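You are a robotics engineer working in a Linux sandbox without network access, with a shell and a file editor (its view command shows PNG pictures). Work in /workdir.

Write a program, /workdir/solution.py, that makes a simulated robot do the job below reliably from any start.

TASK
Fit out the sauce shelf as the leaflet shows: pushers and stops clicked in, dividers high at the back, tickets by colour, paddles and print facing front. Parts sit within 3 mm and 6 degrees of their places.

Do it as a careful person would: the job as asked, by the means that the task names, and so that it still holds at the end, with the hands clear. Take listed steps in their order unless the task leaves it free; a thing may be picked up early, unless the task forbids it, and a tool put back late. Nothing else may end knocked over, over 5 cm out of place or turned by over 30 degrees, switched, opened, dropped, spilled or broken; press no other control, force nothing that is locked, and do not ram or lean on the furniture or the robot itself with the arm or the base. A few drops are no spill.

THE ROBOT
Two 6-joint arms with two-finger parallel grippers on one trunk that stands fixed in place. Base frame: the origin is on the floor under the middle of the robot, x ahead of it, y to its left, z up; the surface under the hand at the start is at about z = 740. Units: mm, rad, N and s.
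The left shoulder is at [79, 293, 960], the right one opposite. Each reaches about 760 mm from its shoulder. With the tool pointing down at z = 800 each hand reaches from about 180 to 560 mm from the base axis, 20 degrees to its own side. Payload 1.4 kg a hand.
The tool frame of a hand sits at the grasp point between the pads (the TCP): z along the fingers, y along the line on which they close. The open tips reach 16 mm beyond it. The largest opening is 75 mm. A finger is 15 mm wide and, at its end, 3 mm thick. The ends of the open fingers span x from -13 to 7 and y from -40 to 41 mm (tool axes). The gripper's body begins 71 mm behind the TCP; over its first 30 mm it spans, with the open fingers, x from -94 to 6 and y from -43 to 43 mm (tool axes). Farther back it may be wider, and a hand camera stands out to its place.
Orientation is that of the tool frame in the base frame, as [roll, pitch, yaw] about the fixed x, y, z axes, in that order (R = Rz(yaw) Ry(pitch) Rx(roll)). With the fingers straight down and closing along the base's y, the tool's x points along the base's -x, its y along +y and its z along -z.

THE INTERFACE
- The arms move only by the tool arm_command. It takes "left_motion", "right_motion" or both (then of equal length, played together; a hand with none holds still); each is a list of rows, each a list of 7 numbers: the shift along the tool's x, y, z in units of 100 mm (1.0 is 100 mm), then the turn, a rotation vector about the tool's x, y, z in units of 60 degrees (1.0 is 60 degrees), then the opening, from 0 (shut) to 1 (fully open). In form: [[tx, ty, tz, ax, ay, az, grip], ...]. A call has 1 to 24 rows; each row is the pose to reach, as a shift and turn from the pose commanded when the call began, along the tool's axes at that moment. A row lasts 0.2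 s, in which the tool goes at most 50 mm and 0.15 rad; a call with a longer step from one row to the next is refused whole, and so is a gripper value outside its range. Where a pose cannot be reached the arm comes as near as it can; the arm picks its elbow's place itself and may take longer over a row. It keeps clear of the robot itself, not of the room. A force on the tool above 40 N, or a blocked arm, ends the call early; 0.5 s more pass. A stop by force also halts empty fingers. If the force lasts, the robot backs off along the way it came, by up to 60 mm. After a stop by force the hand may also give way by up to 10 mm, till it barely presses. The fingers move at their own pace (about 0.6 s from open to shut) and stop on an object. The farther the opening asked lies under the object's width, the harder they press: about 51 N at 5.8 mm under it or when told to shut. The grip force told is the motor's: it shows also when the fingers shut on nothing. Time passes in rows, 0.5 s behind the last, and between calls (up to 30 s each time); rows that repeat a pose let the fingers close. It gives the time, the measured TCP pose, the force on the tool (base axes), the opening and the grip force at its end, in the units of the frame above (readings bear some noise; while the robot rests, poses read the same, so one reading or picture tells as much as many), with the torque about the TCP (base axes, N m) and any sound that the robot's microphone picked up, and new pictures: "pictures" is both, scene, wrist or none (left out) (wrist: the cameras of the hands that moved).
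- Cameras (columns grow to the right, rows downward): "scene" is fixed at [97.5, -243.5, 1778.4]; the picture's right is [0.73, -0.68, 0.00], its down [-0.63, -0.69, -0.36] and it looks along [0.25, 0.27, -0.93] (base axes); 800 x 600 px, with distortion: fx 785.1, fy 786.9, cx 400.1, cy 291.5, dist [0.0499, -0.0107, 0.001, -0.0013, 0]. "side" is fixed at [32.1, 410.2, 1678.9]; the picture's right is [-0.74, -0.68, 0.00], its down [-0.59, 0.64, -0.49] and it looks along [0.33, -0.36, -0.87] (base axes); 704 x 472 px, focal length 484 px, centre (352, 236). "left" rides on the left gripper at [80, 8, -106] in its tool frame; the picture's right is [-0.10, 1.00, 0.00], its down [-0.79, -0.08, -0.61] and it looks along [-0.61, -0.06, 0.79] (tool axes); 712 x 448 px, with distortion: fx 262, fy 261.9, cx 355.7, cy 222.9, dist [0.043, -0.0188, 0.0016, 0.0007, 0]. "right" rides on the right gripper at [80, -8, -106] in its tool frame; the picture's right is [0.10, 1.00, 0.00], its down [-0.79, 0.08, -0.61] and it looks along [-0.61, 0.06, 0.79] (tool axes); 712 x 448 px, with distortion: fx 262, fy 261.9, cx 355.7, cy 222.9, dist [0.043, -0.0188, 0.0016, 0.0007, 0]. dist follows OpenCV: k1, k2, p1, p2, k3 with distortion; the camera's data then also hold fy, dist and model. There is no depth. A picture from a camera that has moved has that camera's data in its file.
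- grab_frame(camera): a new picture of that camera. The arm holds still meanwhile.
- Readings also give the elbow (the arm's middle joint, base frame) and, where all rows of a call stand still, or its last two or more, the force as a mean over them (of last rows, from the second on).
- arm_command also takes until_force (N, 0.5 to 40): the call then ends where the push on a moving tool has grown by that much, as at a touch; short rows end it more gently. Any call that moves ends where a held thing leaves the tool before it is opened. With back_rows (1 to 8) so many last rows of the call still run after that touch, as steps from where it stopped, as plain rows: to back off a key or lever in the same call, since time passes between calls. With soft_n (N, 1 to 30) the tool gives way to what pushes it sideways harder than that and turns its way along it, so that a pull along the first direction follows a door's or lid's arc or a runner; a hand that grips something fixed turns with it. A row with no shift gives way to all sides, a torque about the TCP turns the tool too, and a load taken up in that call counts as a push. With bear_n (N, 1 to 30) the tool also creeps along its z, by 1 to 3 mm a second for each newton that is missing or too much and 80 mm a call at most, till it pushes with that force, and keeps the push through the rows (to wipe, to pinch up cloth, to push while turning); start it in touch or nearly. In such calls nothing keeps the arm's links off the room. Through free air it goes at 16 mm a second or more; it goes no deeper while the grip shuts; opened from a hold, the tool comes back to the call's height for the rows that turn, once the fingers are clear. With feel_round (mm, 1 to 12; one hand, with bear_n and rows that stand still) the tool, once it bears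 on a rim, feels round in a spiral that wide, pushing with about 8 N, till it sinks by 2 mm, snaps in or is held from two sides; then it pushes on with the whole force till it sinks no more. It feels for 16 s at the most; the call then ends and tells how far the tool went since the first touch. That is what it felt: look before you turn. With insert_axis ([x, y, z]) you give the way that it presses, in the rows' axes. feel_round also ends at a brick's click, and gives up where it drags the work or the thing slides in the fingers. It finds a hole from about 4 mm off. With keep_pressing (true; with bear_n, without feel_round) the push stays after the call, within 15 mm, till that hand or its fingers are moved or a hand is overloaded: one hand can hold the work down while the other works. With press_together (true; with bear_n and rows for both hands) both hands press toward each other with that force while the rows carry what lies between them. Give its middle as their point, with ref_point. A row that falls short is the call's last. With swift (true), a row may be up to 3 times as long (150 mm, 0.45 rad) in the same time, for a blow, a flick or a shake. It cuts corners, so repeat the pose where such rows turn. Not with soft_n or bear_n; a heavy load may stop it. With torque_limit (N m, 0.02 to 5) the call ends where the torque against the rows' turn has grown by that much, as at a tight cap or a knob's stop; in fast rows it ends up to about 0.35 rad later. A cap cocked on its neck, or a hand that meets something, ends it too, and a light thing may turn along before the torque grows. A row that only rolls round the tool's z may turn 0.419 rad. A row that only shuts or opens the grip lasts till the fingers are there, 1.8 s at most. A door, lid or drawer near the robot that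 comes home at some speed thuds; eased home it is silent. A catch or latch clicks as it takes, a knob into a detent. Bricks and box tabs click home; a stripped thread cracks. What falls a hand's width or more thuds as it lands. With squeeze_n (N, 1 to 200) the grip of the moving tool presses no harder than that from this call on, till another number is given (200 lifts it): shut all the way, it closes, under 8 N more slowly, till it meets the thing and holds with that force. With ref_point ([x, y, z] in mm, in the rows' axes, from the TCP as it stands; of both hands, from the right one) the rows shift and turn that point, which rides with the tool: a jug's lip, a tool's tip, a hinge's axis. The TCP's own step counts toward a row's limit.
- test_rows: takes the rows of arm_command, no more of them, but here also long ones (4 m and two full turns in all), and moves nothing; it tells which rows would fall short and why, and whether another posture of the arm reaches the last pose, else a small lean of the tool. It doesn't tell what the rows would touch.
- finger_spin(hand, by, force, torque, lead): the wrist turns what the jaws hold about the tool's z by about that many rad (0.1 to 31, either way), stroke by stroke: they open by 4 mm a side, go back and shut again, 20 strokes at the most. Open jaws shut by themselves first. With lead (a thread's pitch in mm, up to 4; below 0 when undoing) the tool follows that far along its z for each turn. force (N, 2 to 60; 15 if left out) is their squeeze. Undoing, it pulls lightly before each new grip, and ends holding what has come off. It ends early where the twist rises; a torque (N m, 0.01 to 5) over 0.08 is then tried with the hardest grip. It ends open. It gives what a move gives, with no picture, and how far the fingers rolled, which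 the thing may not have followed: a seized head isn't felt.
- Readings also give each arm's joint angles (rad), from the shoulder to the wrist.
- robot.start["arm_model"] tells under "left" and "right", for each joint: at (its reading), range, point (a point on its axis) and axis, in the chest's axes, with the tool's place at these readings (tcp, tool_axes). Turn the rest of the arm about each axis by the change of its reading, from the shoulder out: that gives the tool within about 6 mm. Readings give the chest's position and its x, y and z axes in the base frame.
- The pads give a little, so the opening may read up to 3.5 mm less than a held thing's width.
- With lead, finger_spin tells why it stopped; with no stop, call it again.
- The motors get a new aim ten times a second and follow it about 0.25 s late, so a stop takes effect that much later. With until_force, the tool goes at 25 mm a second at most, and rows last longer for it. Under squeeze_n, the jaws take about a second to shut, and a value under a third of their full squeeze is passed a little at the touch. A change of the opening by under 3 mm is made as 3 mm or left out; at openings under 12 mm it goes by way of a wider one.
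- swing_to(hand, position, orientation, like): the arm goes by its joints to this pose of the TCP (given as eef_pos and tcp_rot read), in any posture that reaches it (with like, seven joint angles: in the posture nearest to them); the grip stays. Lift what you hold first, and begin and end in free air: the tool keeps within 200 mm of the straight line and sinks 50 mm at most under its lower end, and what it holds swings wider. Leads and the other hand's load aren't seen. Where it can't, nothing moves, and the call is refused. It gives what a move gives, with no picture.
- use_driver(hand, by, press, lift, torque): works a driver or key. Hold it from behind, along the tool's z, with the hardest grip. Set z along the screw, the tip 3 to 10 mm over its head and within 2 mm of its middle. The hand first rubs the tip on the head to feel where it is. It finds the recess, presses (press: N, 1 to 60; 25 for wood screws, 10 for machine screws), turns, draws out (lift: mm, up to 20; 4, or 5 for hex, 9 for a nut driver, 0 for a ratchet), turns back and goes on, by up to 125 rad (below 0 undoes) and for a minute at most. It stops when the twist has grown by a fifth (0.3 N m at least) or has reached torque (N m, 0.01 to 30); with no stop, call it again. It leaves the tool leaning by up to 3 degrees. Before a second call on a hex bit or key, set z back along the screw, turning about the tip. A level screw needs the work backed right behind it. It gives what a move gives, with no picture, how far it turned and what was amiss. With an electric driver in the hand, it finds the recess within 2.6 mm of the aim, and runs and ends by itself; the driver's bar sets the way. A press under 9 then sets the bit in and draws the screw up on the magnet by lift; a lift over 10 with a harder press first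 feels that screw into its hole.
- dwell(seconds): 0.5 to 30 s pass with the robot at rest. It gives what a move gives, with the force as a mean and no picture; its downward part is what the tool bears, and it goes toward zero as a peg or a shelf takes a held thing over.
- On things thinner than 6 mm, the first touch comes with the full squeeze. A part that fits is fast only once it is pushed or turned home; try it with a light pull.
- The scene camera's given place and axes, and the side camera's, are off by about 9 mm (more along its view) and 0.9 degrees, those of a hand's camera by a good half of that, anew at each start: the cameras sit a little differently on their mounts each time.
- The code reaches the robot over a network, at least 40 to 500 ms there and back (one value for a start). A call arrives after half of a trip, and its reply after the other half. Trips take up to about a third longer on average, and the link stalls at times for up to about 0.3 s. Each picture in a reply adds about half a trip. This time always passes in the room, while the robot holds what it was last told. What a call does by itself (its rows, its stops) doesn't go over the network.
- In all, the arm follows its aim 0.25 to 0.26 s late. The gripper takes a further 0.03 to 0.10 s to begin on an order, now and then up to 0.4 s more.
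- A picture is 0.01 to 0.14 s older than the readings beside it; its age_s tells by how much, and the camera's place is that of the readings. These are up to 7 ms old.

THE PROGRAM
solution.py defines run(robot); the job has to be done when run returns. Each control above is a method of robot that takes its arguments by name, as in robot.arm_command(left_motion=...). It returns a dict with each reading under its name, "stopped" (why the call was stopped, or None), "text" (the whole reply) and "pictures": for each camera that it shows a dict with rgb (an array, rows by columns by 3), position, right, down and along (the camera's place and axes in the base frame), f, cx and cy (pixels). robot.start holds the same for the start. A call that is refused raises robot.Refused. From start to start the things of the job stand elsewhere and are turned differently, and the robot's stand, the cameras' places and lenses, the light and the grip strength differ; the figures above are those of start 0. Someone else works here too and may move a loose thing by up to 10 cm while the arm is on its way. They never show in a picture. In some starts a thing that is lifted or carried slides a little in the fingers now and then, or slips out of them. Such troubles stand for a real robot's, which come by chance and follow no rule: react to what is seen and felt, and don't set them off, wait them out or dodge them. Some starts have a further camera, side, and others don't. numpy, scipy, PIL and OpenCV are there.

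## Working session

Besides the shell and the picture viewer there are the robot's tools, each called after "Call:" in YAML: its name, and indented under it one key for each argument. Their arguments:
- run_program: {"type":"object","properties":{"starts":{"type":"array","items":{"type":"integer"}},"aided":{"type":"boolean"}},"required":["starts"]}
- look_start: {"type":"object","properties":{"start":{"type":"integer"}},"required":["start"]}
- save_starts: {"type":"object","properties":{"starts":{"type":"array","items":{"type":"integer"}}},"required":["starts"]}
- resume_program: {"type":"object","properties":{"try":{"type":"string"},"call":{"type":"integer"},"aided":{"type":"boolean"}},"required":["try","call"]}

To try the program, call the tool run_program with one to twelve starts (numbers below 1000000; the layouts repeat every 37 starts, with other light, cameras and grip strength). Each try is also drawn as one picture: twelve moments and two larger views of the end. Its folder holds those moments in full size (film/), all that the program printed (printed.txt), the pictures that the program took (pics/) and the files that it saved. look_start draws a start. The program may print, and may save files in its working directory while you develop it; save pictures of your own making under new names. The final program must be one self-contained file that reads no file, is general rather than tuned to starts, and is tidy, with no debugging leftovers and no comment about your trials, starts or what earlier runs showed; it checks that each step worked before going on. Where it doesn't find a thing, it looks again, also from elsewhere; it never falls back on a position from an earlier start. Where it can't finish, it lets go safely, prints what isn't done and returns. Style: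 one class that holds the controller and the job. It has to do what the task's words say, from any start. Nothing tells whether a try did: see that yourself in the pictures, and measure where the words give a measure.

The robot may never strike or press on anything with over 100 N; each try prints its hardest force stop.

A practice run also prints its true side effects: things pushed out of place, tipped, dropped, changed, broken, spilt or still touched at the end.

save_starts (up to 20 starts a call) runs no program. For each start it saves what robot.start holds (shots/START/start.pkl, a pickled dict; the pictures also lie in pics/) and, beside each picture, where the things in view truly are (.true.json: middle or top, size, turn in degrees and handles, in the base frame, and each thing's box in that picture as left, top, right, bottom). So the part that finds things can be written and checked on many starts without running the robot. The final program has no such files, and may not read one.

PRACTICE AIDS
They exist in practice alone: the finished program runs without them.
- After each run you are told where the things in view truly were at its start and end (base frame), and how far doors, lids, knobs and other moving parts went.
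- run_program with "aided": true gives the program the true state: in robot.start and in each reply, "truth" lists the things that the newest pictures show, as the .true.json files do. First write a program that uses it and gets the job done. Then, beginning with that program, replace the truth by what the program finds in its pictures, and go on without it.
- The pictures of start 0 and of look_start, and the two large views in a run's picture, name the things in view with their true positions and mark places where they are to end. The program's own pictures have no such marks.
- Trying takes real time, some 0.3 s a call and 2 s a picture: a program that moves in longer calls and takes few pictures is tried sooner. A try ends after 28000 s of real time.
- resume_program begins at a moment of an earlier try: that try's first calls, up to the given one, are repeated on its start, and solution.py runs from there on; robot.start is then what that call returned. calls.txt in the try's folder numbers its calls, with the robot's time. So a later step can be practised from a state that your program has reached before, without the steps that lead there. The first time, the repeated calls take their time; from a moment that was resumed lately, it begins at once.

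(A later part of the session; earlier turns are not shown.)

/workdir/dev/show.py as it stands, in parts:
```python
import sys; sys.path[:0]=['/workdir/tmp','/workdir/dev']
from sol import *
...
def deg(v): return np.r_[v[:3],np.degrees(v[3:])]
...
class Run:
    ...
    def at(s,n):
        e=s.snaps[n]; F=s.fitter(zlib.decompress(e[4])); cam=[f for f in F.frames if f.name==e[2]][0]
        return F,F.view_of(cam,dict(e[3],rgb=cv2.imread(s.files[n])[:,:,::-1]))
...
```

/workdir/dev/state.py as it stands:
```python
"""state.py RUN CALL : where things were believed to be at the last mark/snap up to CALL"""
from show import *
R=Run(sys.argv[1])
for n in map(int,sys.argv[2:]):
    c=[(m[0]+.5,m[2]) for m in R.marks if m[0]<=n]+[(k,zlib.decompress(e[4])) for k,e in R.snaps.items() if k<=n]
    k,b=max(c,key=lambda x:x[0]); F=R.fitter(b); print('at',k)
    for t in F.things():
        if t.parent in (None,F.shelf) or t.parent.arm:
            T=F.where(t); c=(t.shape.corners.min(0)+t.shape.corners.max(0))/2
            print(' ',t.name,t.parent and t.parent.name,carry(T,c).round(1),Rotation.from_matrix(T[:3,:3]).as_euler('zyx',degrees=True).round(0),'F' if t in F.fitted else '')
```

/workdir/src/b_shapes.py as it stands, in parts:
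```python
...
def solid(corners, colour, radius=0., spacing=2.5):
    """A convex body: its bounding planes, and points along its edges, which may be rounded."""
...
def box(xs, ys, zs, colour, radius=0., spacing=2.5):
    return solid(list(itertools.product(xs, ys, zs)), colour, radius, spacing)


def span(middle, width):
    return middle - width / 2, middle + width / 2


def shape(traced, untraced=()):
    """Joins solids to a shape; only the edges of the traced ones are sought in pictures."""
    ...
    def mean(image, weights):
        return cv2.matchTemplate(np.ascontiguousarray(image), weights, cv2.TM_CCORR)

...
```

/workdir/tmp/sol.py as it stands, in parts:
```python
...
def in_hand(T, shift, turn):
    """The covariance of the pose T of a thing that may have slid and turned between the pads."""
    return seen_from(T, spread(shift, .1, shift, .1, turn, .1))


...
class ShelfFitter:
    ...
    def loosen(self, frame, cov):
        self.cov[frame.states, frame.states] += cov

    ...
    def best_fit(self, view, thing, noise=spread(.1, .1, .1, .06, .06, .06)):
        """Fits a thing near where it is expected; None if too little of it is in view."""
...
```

View /workdir/tmp/a.png

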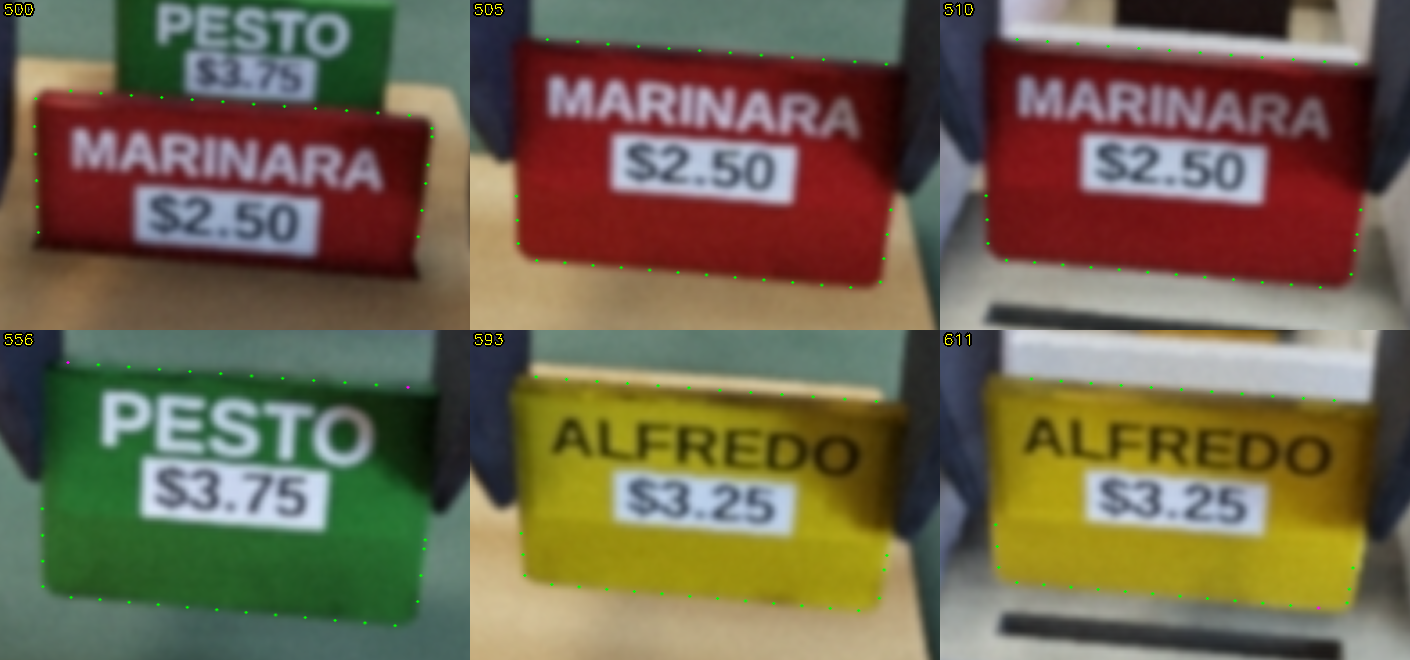

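```bash
cd /workdir && export OMP_NUM_THREADS=1; cat > dev/seats.py <<'E'
"""seats.py RUNGLOB.. : per kind: attempts, wiggles, miss when in"""
import sys,glob,re,numpy as np,collections
np.set_printoptions(precision=1,suppress=True,linewidth=200)
D=collections.defaultdict(list)
for a in sys.argv[1:]:
  for f in sorted(glob.glob(f'/workdir/runs/{a}*/log.txt')):
    for l in open(f):
        w=l.split()
        if len(w)<2: continue
        if w[1]=='move': kind=w[2][:-1]; W=[]; A=0
        if w[1]=='above': A+=1; W=[]
        if w[1]=='wiggle': m=np.array(re.findall(r'\[([^\]]*)\]',l)[1].split(),float).reshape(2,3); W.append((float(w[2]),m.mean(0)))
        if w[1]=='sits' and W:
            ins=[m for d,m in W if m[2]<7]
            D[kind].append([A,len(W),*(ins[0] if ins else W[-1][1]),*W[-1][1]]); W=[]
for k,v in D.items():
    v=np.array(v); print(k,len(v),'attempts',v[:,0].astype(int),'\n   wiggles %.1f'%v[:,1].mean(),'first in',v[:,2:4].mean(0),'+-',v[:,2:4].std(0),'last',v[:,5:].mean(0),'+-',v[:,5:].std(0))
E
python dev/seats.py 023 024 025 026
cat > tmp/v6.py <<'E'
import sys; sys.path[:0]=['/workdir/dev']
from show import *
def plate(w,h,c,r,ch):
    if not ch: return shape([box((-2.5,2.5),span(0,w),(0,h),c,r,1.5)])
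    return shape([solid([(x*(2.5-d),y*(w/2-d),z) for z,d in ((0,ch),(ch,0),(h,0)) for x in (-1,1) for y in (-1,1)],c,r,1.5)])
out={}
for r in ('023','024','025_start29','026_start8','026_start11'):
    R=Run(r); seen=set()
    for e in R.log:
        if e[0]=='fit' and e[2][:-1] in('ticket','stop') and e[2] not in seen:
            F,v=R.at(e[1]); L=[a.load for a in F.arms if a.load]
            if not L: continue
            seen.add(e[2]); p=L[0]; c=p.shape.solids[0].finish[0]
            if F.table is None: F.table=np.zeros((1,3))
            F.loosen(p,in_hand(p.T,.5,1))
            for par in ((.7,0),(1.3,0),(1.8,0),(2.3,0),(0,1),(0,1.5),(0,2),(.5,1.5)):
                p.shape=plate(*((56,36) if p.name=='ticket' else (60,52)),c,*par); f=F.best_fit(v,p)
                out.setdefault((p.name,par),[]).append([*deg(f.step)[[0,2,4]],f.share])
for k,x in out.items(): print(k,len(x),np.mean(x,0),np.std(x,0))
E
python tmp/v6.py
```

```text
ticket 9 attempts [1 1 1 1 2 1 1 2 1] 
   wiggles 4.2 first in [1.3 0.2] +- [0.6 0.6] last [ 1.7  0.1 -0.5] +- [0.9 0.6 0.5]
header 2 attempts [2 1] 
   wiggles 3.5 first in [-1.4  0.7] +- [1.1 2.1] last [0.3 0.6 1.1] +- [0.1 0.6 0.7]
pusher 16 attempts [1 2 1 1 1 1 1 1 1 1 1 1 1 1 1 3] 
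   wiggles 3.3 first in [0.6 0.1] +- [0.9 1.1] last [ 1.3  0.4 -0.2] +- [1.6 1.6 0.9]
stop 9 attempts [1 1 2 1 1 1 1 1 2] 
   wiggles 4.1 first in [0.2 0.6] +- [0.8 1. ] last [ 0.3  1.7 -0. ] +- [0.6 1.2 0.8]
divider 8 attempts [2 1 1 1 1 1 1 1] 
   wiggles 3.6 first in [-1.5 -0.3] +- [1.1 1. ] last [-0.3  0.5  0.7] +- [1.1 0.8 1.2]
('ticket', (0.7, 0)) 10 [ 0.79  0.3  -0.98  0.97] [1.43 0.26 2.68 0.08]
('ticket', (1.3, 0)) 10 [0.15 0.55 0.04 0.95] [1.36 0.24 2.74 0.07]
('ticket', (1.8, 0)) 10 [-0.43  0.8   0.89  0.97] [1.43 0.21 2.7  0.07]
('ticket', (2.3, 0)) 10 [-0.97  0.99  1.77  0.97] [1.38 0.21 2.74 0.07]
('ticket', (0, 1)) 10 [ 0.89 -0.28 -0.49  0.96] [1.81 0.41 2.58 0.07]
('ticket', (0, 1.5)) 10 [ 1.31 -0.53 -0.54  0.99] [0.71 0.34 0.78 0.01]
('ticket', (0, 2)) 10 [ 0.97 -0.65  0.36  0.99] [0.72 0.37 0.81 0.01]
('ticket', (0.5, 1.5)) 10 [ 0.93 -0.2  -0.19  0.99] [0.7  0.31 0.78 0.01]
('stop', (0.7, 0)) 9 [ 0.35  0.46 -0.74  0.97] [0.37 0.29 0.26 0.03]
('stop', (1.3, 0)) 9 [-0.3   0.74 -0.11  0.97] [0.36 0.32 0.28 0.02]
('stop', (1.8, 0)) 9 [-0.84  0.97  0.41  0.97] [0.36 0.35 0.29 0.02]
('stop', (2.3, 0)) 9 [-1.38  1.19  0.93  0.97] [0.36 0.38 0.3  0.03]
('stop', (0, 1)) 9 [ 0.52 -0.19 -0.09  0.96] [0.36 0.26 0.3  0.02]
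('stop', (0, 1.5)) 9 [ 0.24 -0.34  0.58  0.97] [0.37 0.27 0.33 0.03]
('stop', (0, 2)) 9 [-0.08 -0.48  1.28  0.97] [0.37 0.28 0.37 0.03]
('stop', (0.5, 1.5)) 9 [-0.12 -0.02  0.69  0.97] [0.37 0.26 0.31 0.03]
```

```bash
cd /workdir && export OMP_NUM_THREADS=1; W=190 dev/lg 026_start4 | grep -v "MARK\|wiggle\|above\|slide" | head -40;  W=190 dev/lg 026_start8 | grep -B8 -A8 "MISHAP" | grep -v MARK; python dev/state.py 026_start4 273 2>/dev/null
```

```text
[46] move pusher2 right cost 8.57 [-23.71 0. 48.55] [ 0.61 0. -0.79] to [48. 88. 14.] [1. 0. 0.] True
[54] grasp pusher [ 0.84 0.27 0.52 0.05 -0.16 0.09]
[59] held pusher [ 1.56 0.1 0.46 0.04 -0.28 0.01] 51.00
[76] sits pusher2 [ 0.46 -0.02 -0.41 -0.07 -0.01 0.08]
[115] move pusher1 right cost 21.14 [ 6.12 -0. 32.33] [-0.97 0. 0.26] to [ 435.62 -406.61 762. ] [0. 0. 1.] False
[124] grasp pusher [ 0.23 0.87 2.48 -0.07 0.34 -0.01]
[130] held pusher [-0.06 -0.09 0.38 0. 0.36 0.19] 33.00
[141] move pusher1 right cost 16.43 [ 4. 0. 40.24] [-0.71 0. -0.71] to [ 421.67 -430.76 740. ] [-0.5 -0.87 0. ] False
[154] grasp pusher [ 0.24 2.1 -2. 0.12 -0.1 -0.4 ]
[162] held pusher [-0.05 0.11 -0.5 0.02 0.46 0.03] 33.00
[173] move pusher1 right cost 8.12 [-23.17 0. 50.12] [ 0.26 0. -0.97] to [48. 0. 14.] [1. 0. 0.] True
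[182] grasp pusher [-0.03 0.2 0.31 0.05 -0.37 0.29]
[187] held pusher [-0.09 0.29 1.93 0.02 -0.21 0.26] 51.00
[204] sits pusher1 [ 0.51 -0.13 -0.94 -0.18 0.24 0.45]
[204] move pusher0 right cost 15.56 [ 8.21 -0. 35.45] [-0.79 0. -0.61] to [ 425. -373.35 740. ] [0. 1. 0.] False
[213] grasp pusher [-0.82 0.52 -1.47 -0.01 -0.14 -0.41]
[218] held pusher [-1.13 0.08 -1.89 0.13 -0.08 -0.08] 33.00
[220] stopped ['t: 302.4', "right joints allow a turn about the tool's z of: [0.175, -4.014]", 'stopped in row 16 (right hand): the held thing left the tool; the commanded pose is now the me
[220] MISHAP the right arm stopped short (stopped in row 16 (right hand): the held thing left the tool; the commanded pose is now the measured one)
[242] MISHAP no hand can bring a pusher to its place
[248] MISHAP no hand can bring a pusher to its place
[254] MISHAP no hand can bring a pusher to its place
[260] MISHAP no hand can bring a pusher to its place
[266] MISHAP no hand can bring a pusher to its place
[341] grasp divider [ 2.04 1.31 1.25 0.27 -0.42 0.34]
[348] held divider [-1.07 0.03 1.36 0.13 0.91 0.19] 4.20
[356] above [-0.63 1.54 7.67 -0.63 1.43 7.26]
[357] wiggle 7 [-0.91 0.75 2.02 -0.94 1.53 -1. ] [0. 0. 0. 0.] [-5.5, 8.0, 1.9] None
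[358] wiggle 8 [-0.14 1.33 1.66 -0.15 1.46 -0.26] [ 0. -0. 0. -0.] [-0.5, 0.3, 4.1] None
[363] sits divider1 [-0.03 0.43 -0.97 0.5 0.19 0.03]
[363] move divider2 left cost 5.09 [ 6.33 0. 52.12] [ 0.26 0. -0.97] to [ 0. 44. 11.] [1. 0. 0.] True
[364] MISHAP something is in the left hand's way
[370] move divider2 left cost 5.09 [ 6.33 0. 52.12] [ 0.26 0. -0.97] to [ 0. 44. 11.] [1. 0. 0.] True
[378] grasp divider [ 1.36 1.38 -0.55 0.03 -0.24 0.07]
[383] held divider [1.11 0.12 0.24 0.22 0.38 0.14] 4.20
[393] above [-0.26 -0.34 11.38 -0.26 -0.26 11.34]
[394] wiggle 4 [-1.43 0.47 4.65 -1.44 0.02 3.14] [0. 0. 0. 0.] [4.6, -4.1, -0.4] None
[395] wiggle 7 [ 1.54 1.65 -0.44 1.54 2.26 -0.65] [ 0.14 -0.05 0.14 -0. ] [-4.4, 3.3, 3.5] None
[396] wiggle 8 [ 1.45 -0.21 -0. 1.43 0.81 -0.25] [-0. -0. -0. -0.] [-1.4, -0.1, 5.3] None
at 266.5
  shelf None [472.3 -18.4 753.1] [ 3. -0.  0.] 
  rack None [ 578.6 -313.9  746. ] [2. 0. 0.] 
  rack None [493.2 283.9 746. ] [2. 0. 0.] 
  pusher None [ 381.  -289.2  761.4] [ 15. -30. -90.] 
  pusher shelf [518.4 -16.2 782.1] [ 3.  0. -0.] F
  pusher shelf [514.1  71.7 782.7] [ 3. -0. -0.] F
```

```bash
cd /workdir && wc -l src/*.py && ls dev tmp | head -100
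```

```text
  141 src/a_geometry.py
  259 src/b_shapes.py
  153 src/c_filter.py
  220 src/d_vision.py
  113 src/e_motion.py
   86 src/f_plan.py
  128 src/g_handle.py
  187 src/h_job.py
 1287 total
dev:
base.py
build.py
cam.py
e1.py
e2.py
e3.py
e4.py
e5.py
e6.py
ed.py
faces.py
kin.py
lg
mont.py
prior.py
replay.py
resume.py
seats.py
show.py
state.py
vis.py
wrap.py
x1.py
x2.py
x3.py

tmp:
a.png
b.png
c004.pkl
c004b.pkl
cal.pkl
e.txt
fi.pkl
m0.png
m1.png
m2.png
o.txt
o1
o2
plot.py
r5.pkl
resume.py
sh.pkl
sol.py
summ.py
t1.py
t10.py
t11.py
t2.py
t3.py
t4.py
t5.py
t6.py
t7.py
t8.py
t9.py
u1.py
u2.py
u3.py
u4.py
v1.py
v2.py
v3.py
v4.py
v5.py
v6.py
```

```bash
cd /workdir && cat src/a_geometry.py src/b_shapes.py
```

```text
"""Fits out the sauce shelf in the leaflet's order: pushers, stops, dividers, tickets, header.

One Kalman filter holds the errors of both arms, the cameras' mounts and the pose of every thing.
Each picture refines it by fitting the things' outlines to the edges seen.  Lengths are in mm.
"""
import functools
import itertools
from types import SimpleNamespace as Record

import cv2
import numpy as np
from numpy.linalg import inv, norm
from scipy.spatial import ConvexHull
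from scipy.spatial.transform import Rotation


# ---------------------------------------------------------------- poses

def pose(x=0., y=0., z=0., yaw=0., pitch=0., roll=0.):
    """A 4x4 pose from a place and angles in degrees."""
    T = np.eye(4)
    T[:3, :3] = Rotation.from_euler("xyz", [roll, pitch, yaw], degrees=True).as_matrix()
    T[:3, 3] = x, y, z
    return T


def tool_pose(x, y, z, yaw=0., pitch=0.):
    """A hand that points down and, by pitch, ahead; its camera is behind it."""
    return pose(x, y, z, yaw, 180 - pitch)


def step_pose(step):
    """The pose that a small step (a shift and a rotation vector, made together) leads to."""
    turn = np.array(step[3:], float)
    T = np.eye(4)
    T[:3, :3] = cv2.Rodrigues(turn)[0]
    T[:3, 3] = cv2.Rodrigues(turn / 2)[0] @ step[:3]
    return T


def pose_step(T):
    turn = Rotation.from_matrix(T[:3, :3]).as_rotvec()
    return np.r_[T[:3, 3] @ cv2.Rodrigues(turn / 2)[0], turn]


def adjoint(T):
    """Turns a small step in the frame T into the same step in T's parent frame."""
    A = np.zeros((6, 6))
    A[:3, :3] = A[3:, 3:] = T[:3, :3]
    A[:3, 3:] = np.cross(T[:3, 3], T[:3, :3].T).T
    return A


def carry(T, points):
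    return np.asarray(points, float) @ T[:3, :3].T + T[:3, 3]


def unit(v):
    return v / (norm(v, axis=-1, keepdims=True) + 1e-9)


def spread(x, y, z, roll, pitch, yaw):
    """The covariance of a pose from its deviations in mm and degrees."""
    return np.diag(np.r_[x, y, z, np.radians([roll, pitch, yaw])] ** 2)


def seen_from(T, cov):
    """A covariance of steps in a frame, as one of steps in the frame T that lies in it."""
    return adjoint(inv(T)) @ cov @ adjoint(inv(T)).T


def on_table(T, shift, turn):
    """The covariance of the pose T of a thing that may have slid and turned on a level surface."""
    return seen_from(pose(*-T[:3, 3]) @ T, spread(shift, shift, .05, .02, .02, turn))


def in_hand(T, shift, turn):
    """The covariance of the pose T of a thing that may have slid and turned between the pads."""
    return seen_from(T, spread(shift, .1, shift, .1, turn, .1))


# ---------------------------------------------------------------- arm kinematics

STIFFNESS = np.array([80., 80., 80., 10., 10., 10.])       # of the joints' servos, N m / rad
FRICTION = np.array([4.5, 15., 11., 10., 6., 6.]) / 1000   # how far a joint trails its aim, rad
TRAIL = np.array([2.5, 14., 8., 6., 6., 5.]) / 1000
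LINK_MASSES = (0., 1.4, .9, .45, .4, .7)                   # kg
JOINT_AXES = np.eye(3)[[2, 1, 1, 1, 0, 2]]


def arm_chain(model, chest):
    """Link lengths and joint ranges of an arm, with all angles zero when it points straight up."""
    moving = [i for i, axis in enumerate(model["axis"]) if norm(axis) > .5]
    points, axes, at, ranges = (np.array(model[key])[moving] for key in ("point", "axis", "at", "range"))
    tool = pose(*np.add(model["tcp"], chest))
    tool[:3, :3] = Rotation.from_matrix(np.transpose(model["tool_axes"])).as_matrix()
    points = points + chest
    wrist = points[5] + axes[5] * ((points[4] - points[5]) @ axes[5])
    links = np.zeros((6, 3))
    links[0, 0] = norm((points[1] - points[0])[:2])
    links[1:4, 2] = norm(np.diff([*points[1:4], wrist], axis=0), axis=1)
    links[5] = (tool[:3, 3] - wrist) @ tool[:3, :3]
    chain = Record(origin=np.r_[points[0, :2], points[1, 2]], links=links)
    q = joint_angles(chain, tool)
    sense = np.sign((forward(chain, q)[1][3:].T * axes).sum(1))
    chain.low, chain.high = np.sort(q[:, None] + sense[:, None] * (ranges - at[:, None])).T
    chain.low[2] = max(chain.low[2], .1)
    return chain


def forward(chain, q):
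    """The tool's pose, the joints' twists (6x6) and the torques that gravity puts on the joints."""
    T, origins, axes = pose(*chain.origin), [chain.origin], []
    for axis, angle, link in zip(JOINT_AXES, q, chain.links):
        axes.append(T[:3, :3] @ axis)
        T[:3, :3] = T[:3, :3] @ cv2.Rodrigues(axis * angle)[0]
        T[:3, 3] += T[:3, :3] @ link
        origins.append(T[:3, 3].copy())
    origins = np.array(origins)
    twists = np.c_[np.cross(origins[:6], axes), axes].T
    weights = np.outer(LINK_MASSES, [0, 0, -9.81e-3])
    loads = np.c_[weights, np.cross((origins[:6] + origins[1:]) / 2, weights)]
    return T, twists, np.tril(loads @ twists).sum(0)


def joint_angles(chain, T):
    """The joint angles, elbow up, for one tool pose or many; out of reach the elbow comes out straight."""
    R = T[..., :3, :3]
    x, y, z = np.moveaxis(T[..., :3, 3] - R @ chain.links[5] - chain.origin, -1, 0)
    upper, fore, last = chain.links[1:4, 2]
    swing = np.arctan2(y, x)
    cos, sin = np.cos(swing)[..., None], np.sin(swing)[..., None]
    ahead, aside, up = cos * R[..., 0, :] + sin * R[..., 1, :], cos * R[..., 1, :] - sin * R[..., 0, :], R[..., 2, :]
    lean = np.arctan2(ahead[..., 2], up[..., 2]) % (2 * np.pi)
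    hinge = np.cos(lean)[..., None] * ahead - np.sin(lean)[..., None] * up
    out, rise = np.hypot(x, y) - chain.links[0, 0] - last * np.sin(lean), z - last * np.cos(lean)
    elbow = np.arccos(np.clip((out ** 2 + rise ** 2 - upper ** 2 - fore ** 2) / (2 * upper * fore), -1, 1))
    shoulder = np.arctan2(out, rise) - np.arctan2(fore * np.sin(elbow), upper + fore * np.cos(elbow))
    return np.stack([swing, shoulder, elbow, lean - shoulder - elbow, -np.arcsin(np.clip(aside[..., 2], -1, 1)),
                     np.arctan2(-hinge[..., 1], hinge[..., 0])], -1)


# ---------------------------------------------------------------- shapes

TABLE_Z = 740.
COLOURS = dict(table=(80, 110, 95), white=(225, 220, 205), wood=(205, 165, 105), clear=(200, 200, 215),
               black=(40, 42, 50), steel=(150, 155, 170), slot=(70, 60, 45), blue=(30, 60, 140),
               red=(200, 45, 45), green=(50, 150, 60), yellow=(215, 185, 30), shade=(120, 90, 60),
               room=(190, 190, 190))
LANES = dict(yellow=-88, green=0, red=88)
DIVIDER_ROWS = (-132, -44, 44, 132)
HEADER_PLACE = pose(101, 0, 10)
SHELF_REACH, LONGEST_DRAW, MOST_MISHAPS = 468., 95., 6
FULL_GAP, GRASP_PLAY, RELEASE_PLAY = 75., 13., 8.


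def solid(corners, colour, radius=0., spacing=2.5):
    """A convex body: its bounding planes, and points along its edges, which may be rounded."""
    corners = np.array(corners, float)
    hull = ConvexHull(corners)
    planes = np.unique(hull.equations.round(6), axis=0)
    touches = np.abs(corners @ planes[:, :3].T + planes[:, 3]) < 1e-3
    edges = []
    for a, b in itertools.combinations(range(len(corners)), 2):
        faces, along = planes[touches[a] & touches[b], :3], corners[b] - corners[a]
        length = norm(along) - 2 * max(radius, .7)
        if len(faces) == 2 and length > 0:
            count = int(length / spacing) + 1
            points = corners[a] + along / 2 + np.outer((np.arange(count) + .5) / count - .5, unit(along) * length)
            edges.append(np.c_[points, np.tile([*unit(along), *faces.ravel(), radius], (count, 1))])
    return Record(corners=corners, planes=planes, edges=edges, colour=np.array(COLOURS[colour], float),
                  volume=hull.volume, centre=corners.mean(0), size=norm(corners - corners.mean(0), axis=1).max(),
                  finish=(colour, radius, spacing))


def box(xs, ys, zs, colour, radius=0., spacing=2.5):
    return solid(list(itertools.product(xs, ys, zs)), colour, radius, spacing)


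def span(middle, width):
    return middle - width / 2, middle + width / 2


def shape(traced, untraced=()):
    """Joins solids to a shape; only the edges of the traced ones are sought in pictures."""
    edges = [(number, edge) for number, body in enumerate(traced) for edge in body.edges]
    table = np.vstack([np.c_[edge, np.tile([number, line], (len(edge), 1))]
                       for line, (number, edge) in enumerate(edges)])
    solids = [*traced, *untraced]
    middle = np.average([body.centre for body in solids], 0, [body.volume for body in solids])
    return Record(solids=solids, traced=traced, untraced=untraced, middle=middle,
                  corners=np.vstack([body.corners for body in solids]), points=table[:, :3], along=table[:, 3:6],
                  faces=table[:, 6:12].reshape(-1, 2, 3), radius=table[:, 12:13], owner=table[:, 13].astype(int),
                  line=table[:, 14].astype(int))


def joined(form, addition, T):
    """A shape with another one added to it at the pose T."""
    traced, untraced = ([solid(carry(T, body.corners), *body.finish) for body in bodies]
                        for bodies in (addition.traced, addition.untraced))
    return shape([*form.traced, *traced], [*form.untraced, *untraced])


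def shelf_shape():
    """Like every part's frame, the shelf's has x toward the back, y to the left and its origin at the foot."""
    solids = [box((-115, 115), (-150, 150), (2, 10), "white", 1.2, 5),
              box((-115, -70), (-150, 150), (6, 22), "white", 0, 4),
              box((78, 115), (-150, 150), (6, 22), "white", 0, 4)]
    slots = [(x, y, 20.8, 5.8) for x in (-93, 93) for y in DIVIDER_ROWS] + [(101, y, 10.8, 10.8) for y in (-88, 88)]
    studs = []
    for colour, y in LANES.items():
        solids.append(box((-70, 78), span(y, 40.2), (10, 14), colour, 1.1, 4))
        studs.append(box(span(48, 14), span(y, 14), (12, 24), "steel", 1.5))
        slots += [(-79, y, 5.8, 60.8), (-106, y, 5.8, 56.8)]
    return shape(solids + [box(span(x, a), span(y, b), (22, 22.02), "slot") for x, y, a, b in slots], studs)


def rack_shape(length, width):
    sides = span(0, length), span(0, width)
    return shape([box(*sides, (11.8, 12), "wood", 0, 4)], [box(*sides, (0, 11.8), "shade")])


def pusher_shape():
    coil = [(-1 + 12 * np.cos(a), y, 29 + 12 * np.sin(a)) for a in np.arange(10) * np.pi / 5 for y in (-11, 11)]
    return shape([box((-22, -17), (-26, 26), (0, 58), "black", 2, 1.5),
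                  box((-19, 17), (-17, 17), (0, 16), "black", .3, 1.5),
                  box((-19, 12), (12, 17), (13, 44), "black", 2, 1.5),
                  box((-19, 12), (-17, -12), (13, 44), "black", 2, 1.5)], [solid(coil, "steel")])


def plate_shape(width, height, colour):
    return shape([box((-2.5, 2.5), span(0, width), (0, height), colour, .7, 1.5)])


def divider_shape():
    profile = ((-104, 11), (104, 11), (104, 68), (53, 68), (-104, 40))
    return shape([solid([(x, y, z) for x, z in profile for y in (-2.5, 2.5)], "clear", 1)]
                 + [box(span(x, 20), (-2.5, 2.5), (0, 13), "clear", .7, 1) for x in (-93, 93)])


def header_shape():
    return shape([box((-5, 5), (-100, 100), (82, 118), "blue", 1.5)]
                 + [box((-5, 5), span(y, 10), (0, 85), "blue", 1.5) for y in (-88, 88)])


@functools.lru_cache(maxsize=None)
def hand_shape(gap, sense):
    """The gripper in its tool frame: two fingers, each with a root and a toothed bar, and the body."""
    sections = ((14.5, -9.2, 0, 2.8), (-8, -27.6, .7, 5.8), (-49.5, -60.2, 2, 21.9))     # z, back, inner, outer
    fingers = [solid([(x, side * (gap / 2 + y), z) for z, back, *ys in piece for x in (back, 6.5) for y in ys],
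                     "black", 0, 1.5) for side in (-1, 1) for piece in (sections[:2], sections[1:])]
    rest = [box((-94, 6), (-43, 43), (-200, -71), "black")]
    for side, xs in ((sense, (-25, -10)), (-sense, (-78, -63))):
        rest += [box((-78, 0), side * np.add(gap / 2, (2, 25)), (-72, -49), "black"),
                 box(xs, side * np.add(gap / 2, (-42, 2)), (-72, -56), "black")]
    return shape(fingers, rest)


def ahead_of_robot(points):
    """How far points stay ahead of the robot's mounting plate and, above it, of the arms' bases."""
    return (points[:, 0] - np.interp(points[:, 2], (860, 875), (160, 140))).min()


def stances(form, step):
    """The poses in which a shape lies firmly on the plane z = 0, turned in steps of so many degrees."""
    poses = []
    for plane in np.unique(ConvexHull(form.corners).equations.round(6), axis=0):
        T = pose(pitch=np.degrees(np.arcsin(plane[0])), roll=np.degrees(np.arctan2(-plane[1], -plane[2])))
        corners = carry(T, form.corners - form.middle)
        height = -corners[:, 2].min()
        if -ConvexHull(corners[corners[:, 2] < .01 - height, :2]).equations[:, 2].max() > .3 * height:
            poses += [pose(z=height, yaw=yaw) @ T @ pose(*-form.middle) for yaw in range(0, 360, step)]
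    return poses


def entry(body, eye, rays, grow=0.):
    """Where the rays (eye + t * ray) enter a solid: t, or infinity for those that miss it."""
    room = -(body.planes[:, :3] @ eye + body.planes[:, 3] - grow)
    rate = rays @ body.planes[:, :3].T + 1e-12
    t = room / rate
    near, far = np.where(rate < 0, t, 0).max(1), np.where(rate > 0, t, np.inf).min(1)
    return np.where((near < far) & (far > 0), near, np.inf)


def cast(placed, eye, rays):
    """Depth and colour along rays through (shape, pose, growth) triples; the table lies behind them."""
    depth, colour = np.full(len(rays), np.inf), np.tile(np.array(COLOURS["table"], float), (len(rays), 1))
    for form, T, grow in placed:
        start, local = carry(inv(T), eye), rays @ T[:3, :3]
        heading = unit(local)
        for body in form.solids:
            to = body.centre - start
            near = np.flatnonzero(to @ to - (heading @ to) ** 2 < (body.size + 2 * abs(grow)) ** 2)
            if len(near):
                t = entry(body, start, local[near], grow)
                first = t < depth[near]
                depth[near[first]], colour[near[first]] = t[first], body.colour
    return depth, colour


def distance(solids, points):
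    """About how far the nearest of the points lies outside the solids."""
    return min((points @ body.planes[:, :3].T + body.planes[:, 3]).max(1).min() for body in solids)


def separation(solids, form, T):
    """About how far a shape at the pose T is from the solids."""
    return min(distance(solids, carry(T, form.points[::2])),
               distance(form.solids, carry(inv(T), np.vstack([body.corners for body in solids]))))


# ---------------------------------------------------------------- pictures

def project(view, points):
    """Pixels of points that are given in the camera's frame."""
    xy = points[..., :2] / np.maximum(points[..., 2:], 1e-3)
    r2 = np.minimum((xy ** 2).sum(-1, keepdims=True), 3.2)
    k1, k2, p1, p2 = view.dist[:4]
    bent = xy * (1 + k1 * r2 + k2 * r2 ** 2 + 2 * np.clip(xy, -2, 2) @ [[p2], [p1]]) + r2 * [p2, p1]
    return np.clip(bent * view.focal + view.centre, -9999, 9999)


def in_frame(view, pixels):
    return ((pixels > 4) & (pixels < np.array(view.image.shape[1::-1]) - 5)).all(-1)


def sample(image, pixels):
    return cv2.remap(image, pixels.astype(np.float32), None, cv2.INTER_LINEAR, borderMode=cv2.BORDER_REPLICATE)


def trace(view, rim, T):
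    """An outline's pixels and outward normals, and how a step of its pose moves it along them."""
    pixels = project(view, carry(T, rim.points))
    slope = np.stack([project(view, carry(T, rim.points + .01 * e)) - pixels for e in np.eye(3)], 2) / .01
    normals = unit(np.einsum("nij,nj->ni", slope, rim.along)) @ [[0, 1], [-1, 0]]
    normals *= np.sign(np.einsum("ni,nij,nj->n", normals, slope, rim.outward))[:, None]
    rate = np.einsum("ni,nij->nj", normals, slope)
    return pixels, normals, np.c_[rate, np.cross(rim.points, rate)]


def seek_edges(view, rim, pixels, normals, reach):
    """Offset and strength of the expected change of colour along each normal."""
    steps = np.arange(-reach - 1.5, reach + 1.51, .5)
    lines = pixels[:, None] + normals[:, None] * steps[:, None]
    aside = (normals @ [[0, 1], [-1, 0]])[:, None]
    profile = np.einsum("nsc,nc->ns", sum(sample(view.image, lines + k * aside) for k in (-1, 0, 1)) / 3, rim.contrast)
    fall, steps = (profile[:, :-4] - profile[:, 4:]) / 2, steps[3:-3]
    fall[rim.faint] = np.maximum(fall, -.6 * fall)[rim.faint]
    peaks = np.where((fall[:, 1:-1] >= fall[:, :-2]) & (fall[:, 1:-1] > fall[:, 2:]), fall[:, 1:-1], 0).clip(0)
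    rows, best = np.arange(len(pixels)), (np.sqrt(peaks) * np.exp(-.5 * (steps / reach) ** 2)).argmax(1)
    a, b, c = (fall[rows, best + k] for k in range(3))
    return steps[best] + np.clip((a - c) / np.minimum(a - 2 * b + c, -1e-6), -1, 1) / 4, peaks[rows, best]


def likeness(ground, model, mask):
    """The correlation of a masked model with a picture at every shift; hue counts more than brightness."""
    ground, model = (image - .65 * image.mean(2, keepdims=True) for image in (ground, model))
    mask = mask / mask.sum()
    model = model - np.tensordot(mask, model, 2)

    def mean(image, weights):
        return cv2.matchTemplate(np.ascontiguousarray(image), weights, cv2.TM_CCORR)

    variance = mean((ground ** 2).sum(2), mask) - sum(mean(ground[..., c], mask) ** 2 for c in range(3))
    power = np.tensordot(mask, model ** 2, 2).sum()
    return mean(ground, model * mask[..., None]) / np.sqrt((variance.clip(0) + .15 * power) * power)


def distinct(matches, thing, shift, turn):
    """Drops each (score, pose) that lies within shift and turn of a better one."""
    kept = []
    for score, T in matches:
        if all(norm(carry(T - U, thing.shape.middle)) > shift or norm(pose_step(inv(U) @ T)[3:]) > turn
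               for _, U in kept):
            kept.append((score, T))
        if len(kept) == 8:
            break
    return kept


# ---------------------------------------------------------------- how the parts are held and seated

def grasps(*holds):
    """Tool poses in a part's frame, all round each hold: (place of the pads, yaw of the hand, width, cost)."""
    return [Record(T=tool_pose(*place, yaw + turn, pitch) @ pose(3, 0, -3), width=width, cost=cost)
            for place, yaw, width, cost in holds for turn in (0, 180) for pitch in np.arange(-135, 136, 7.5)]


KINDS = dict(
    pusher=Record(depth=10, clicks=True, feet=[(0, -15, 0), (0, 15, 0)], wiggle=.7,
                  grasps=grasps(((4, 0, 36), 0, 34, 0), ((-19.5, 0, 48), 0, 52, 1))),
    stop=Record(depth=12, clicks=True, feet=[(0, -30, 0), (0, 30, 0)], wiggle=.7,
                grasps=grasps(((0, 0, 42), 0, 60, 0))),
    ticket=Record(depth=12, clicks=False, feet=[(0, -28, 0), (0, 28, 0)], wiggle=.7,
                  grasps=grasps(((-2, 0, 33), 0, 56, 0))),
    divider=Record(depth=11, clicks=False, feet=[(-93, 0, 0), (93, 0, 0)], wiggle=1.1,
                   grasps=grasps(((10, 0, 50), 0, 5, 0), ((38, 0, 57), 0, 5, .3), ((-35, 0, 42), 0, 5, .6))),
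    header=Record(depth=12, clicks=False, feet=[(0, -88, 0), (0, 88, 0)], wiggle=1.1,
                  grasps=grasps(*(((0, y, 108), 90, 10, abs(y) / 50) for y in range(-75, 76, 25)))))
```

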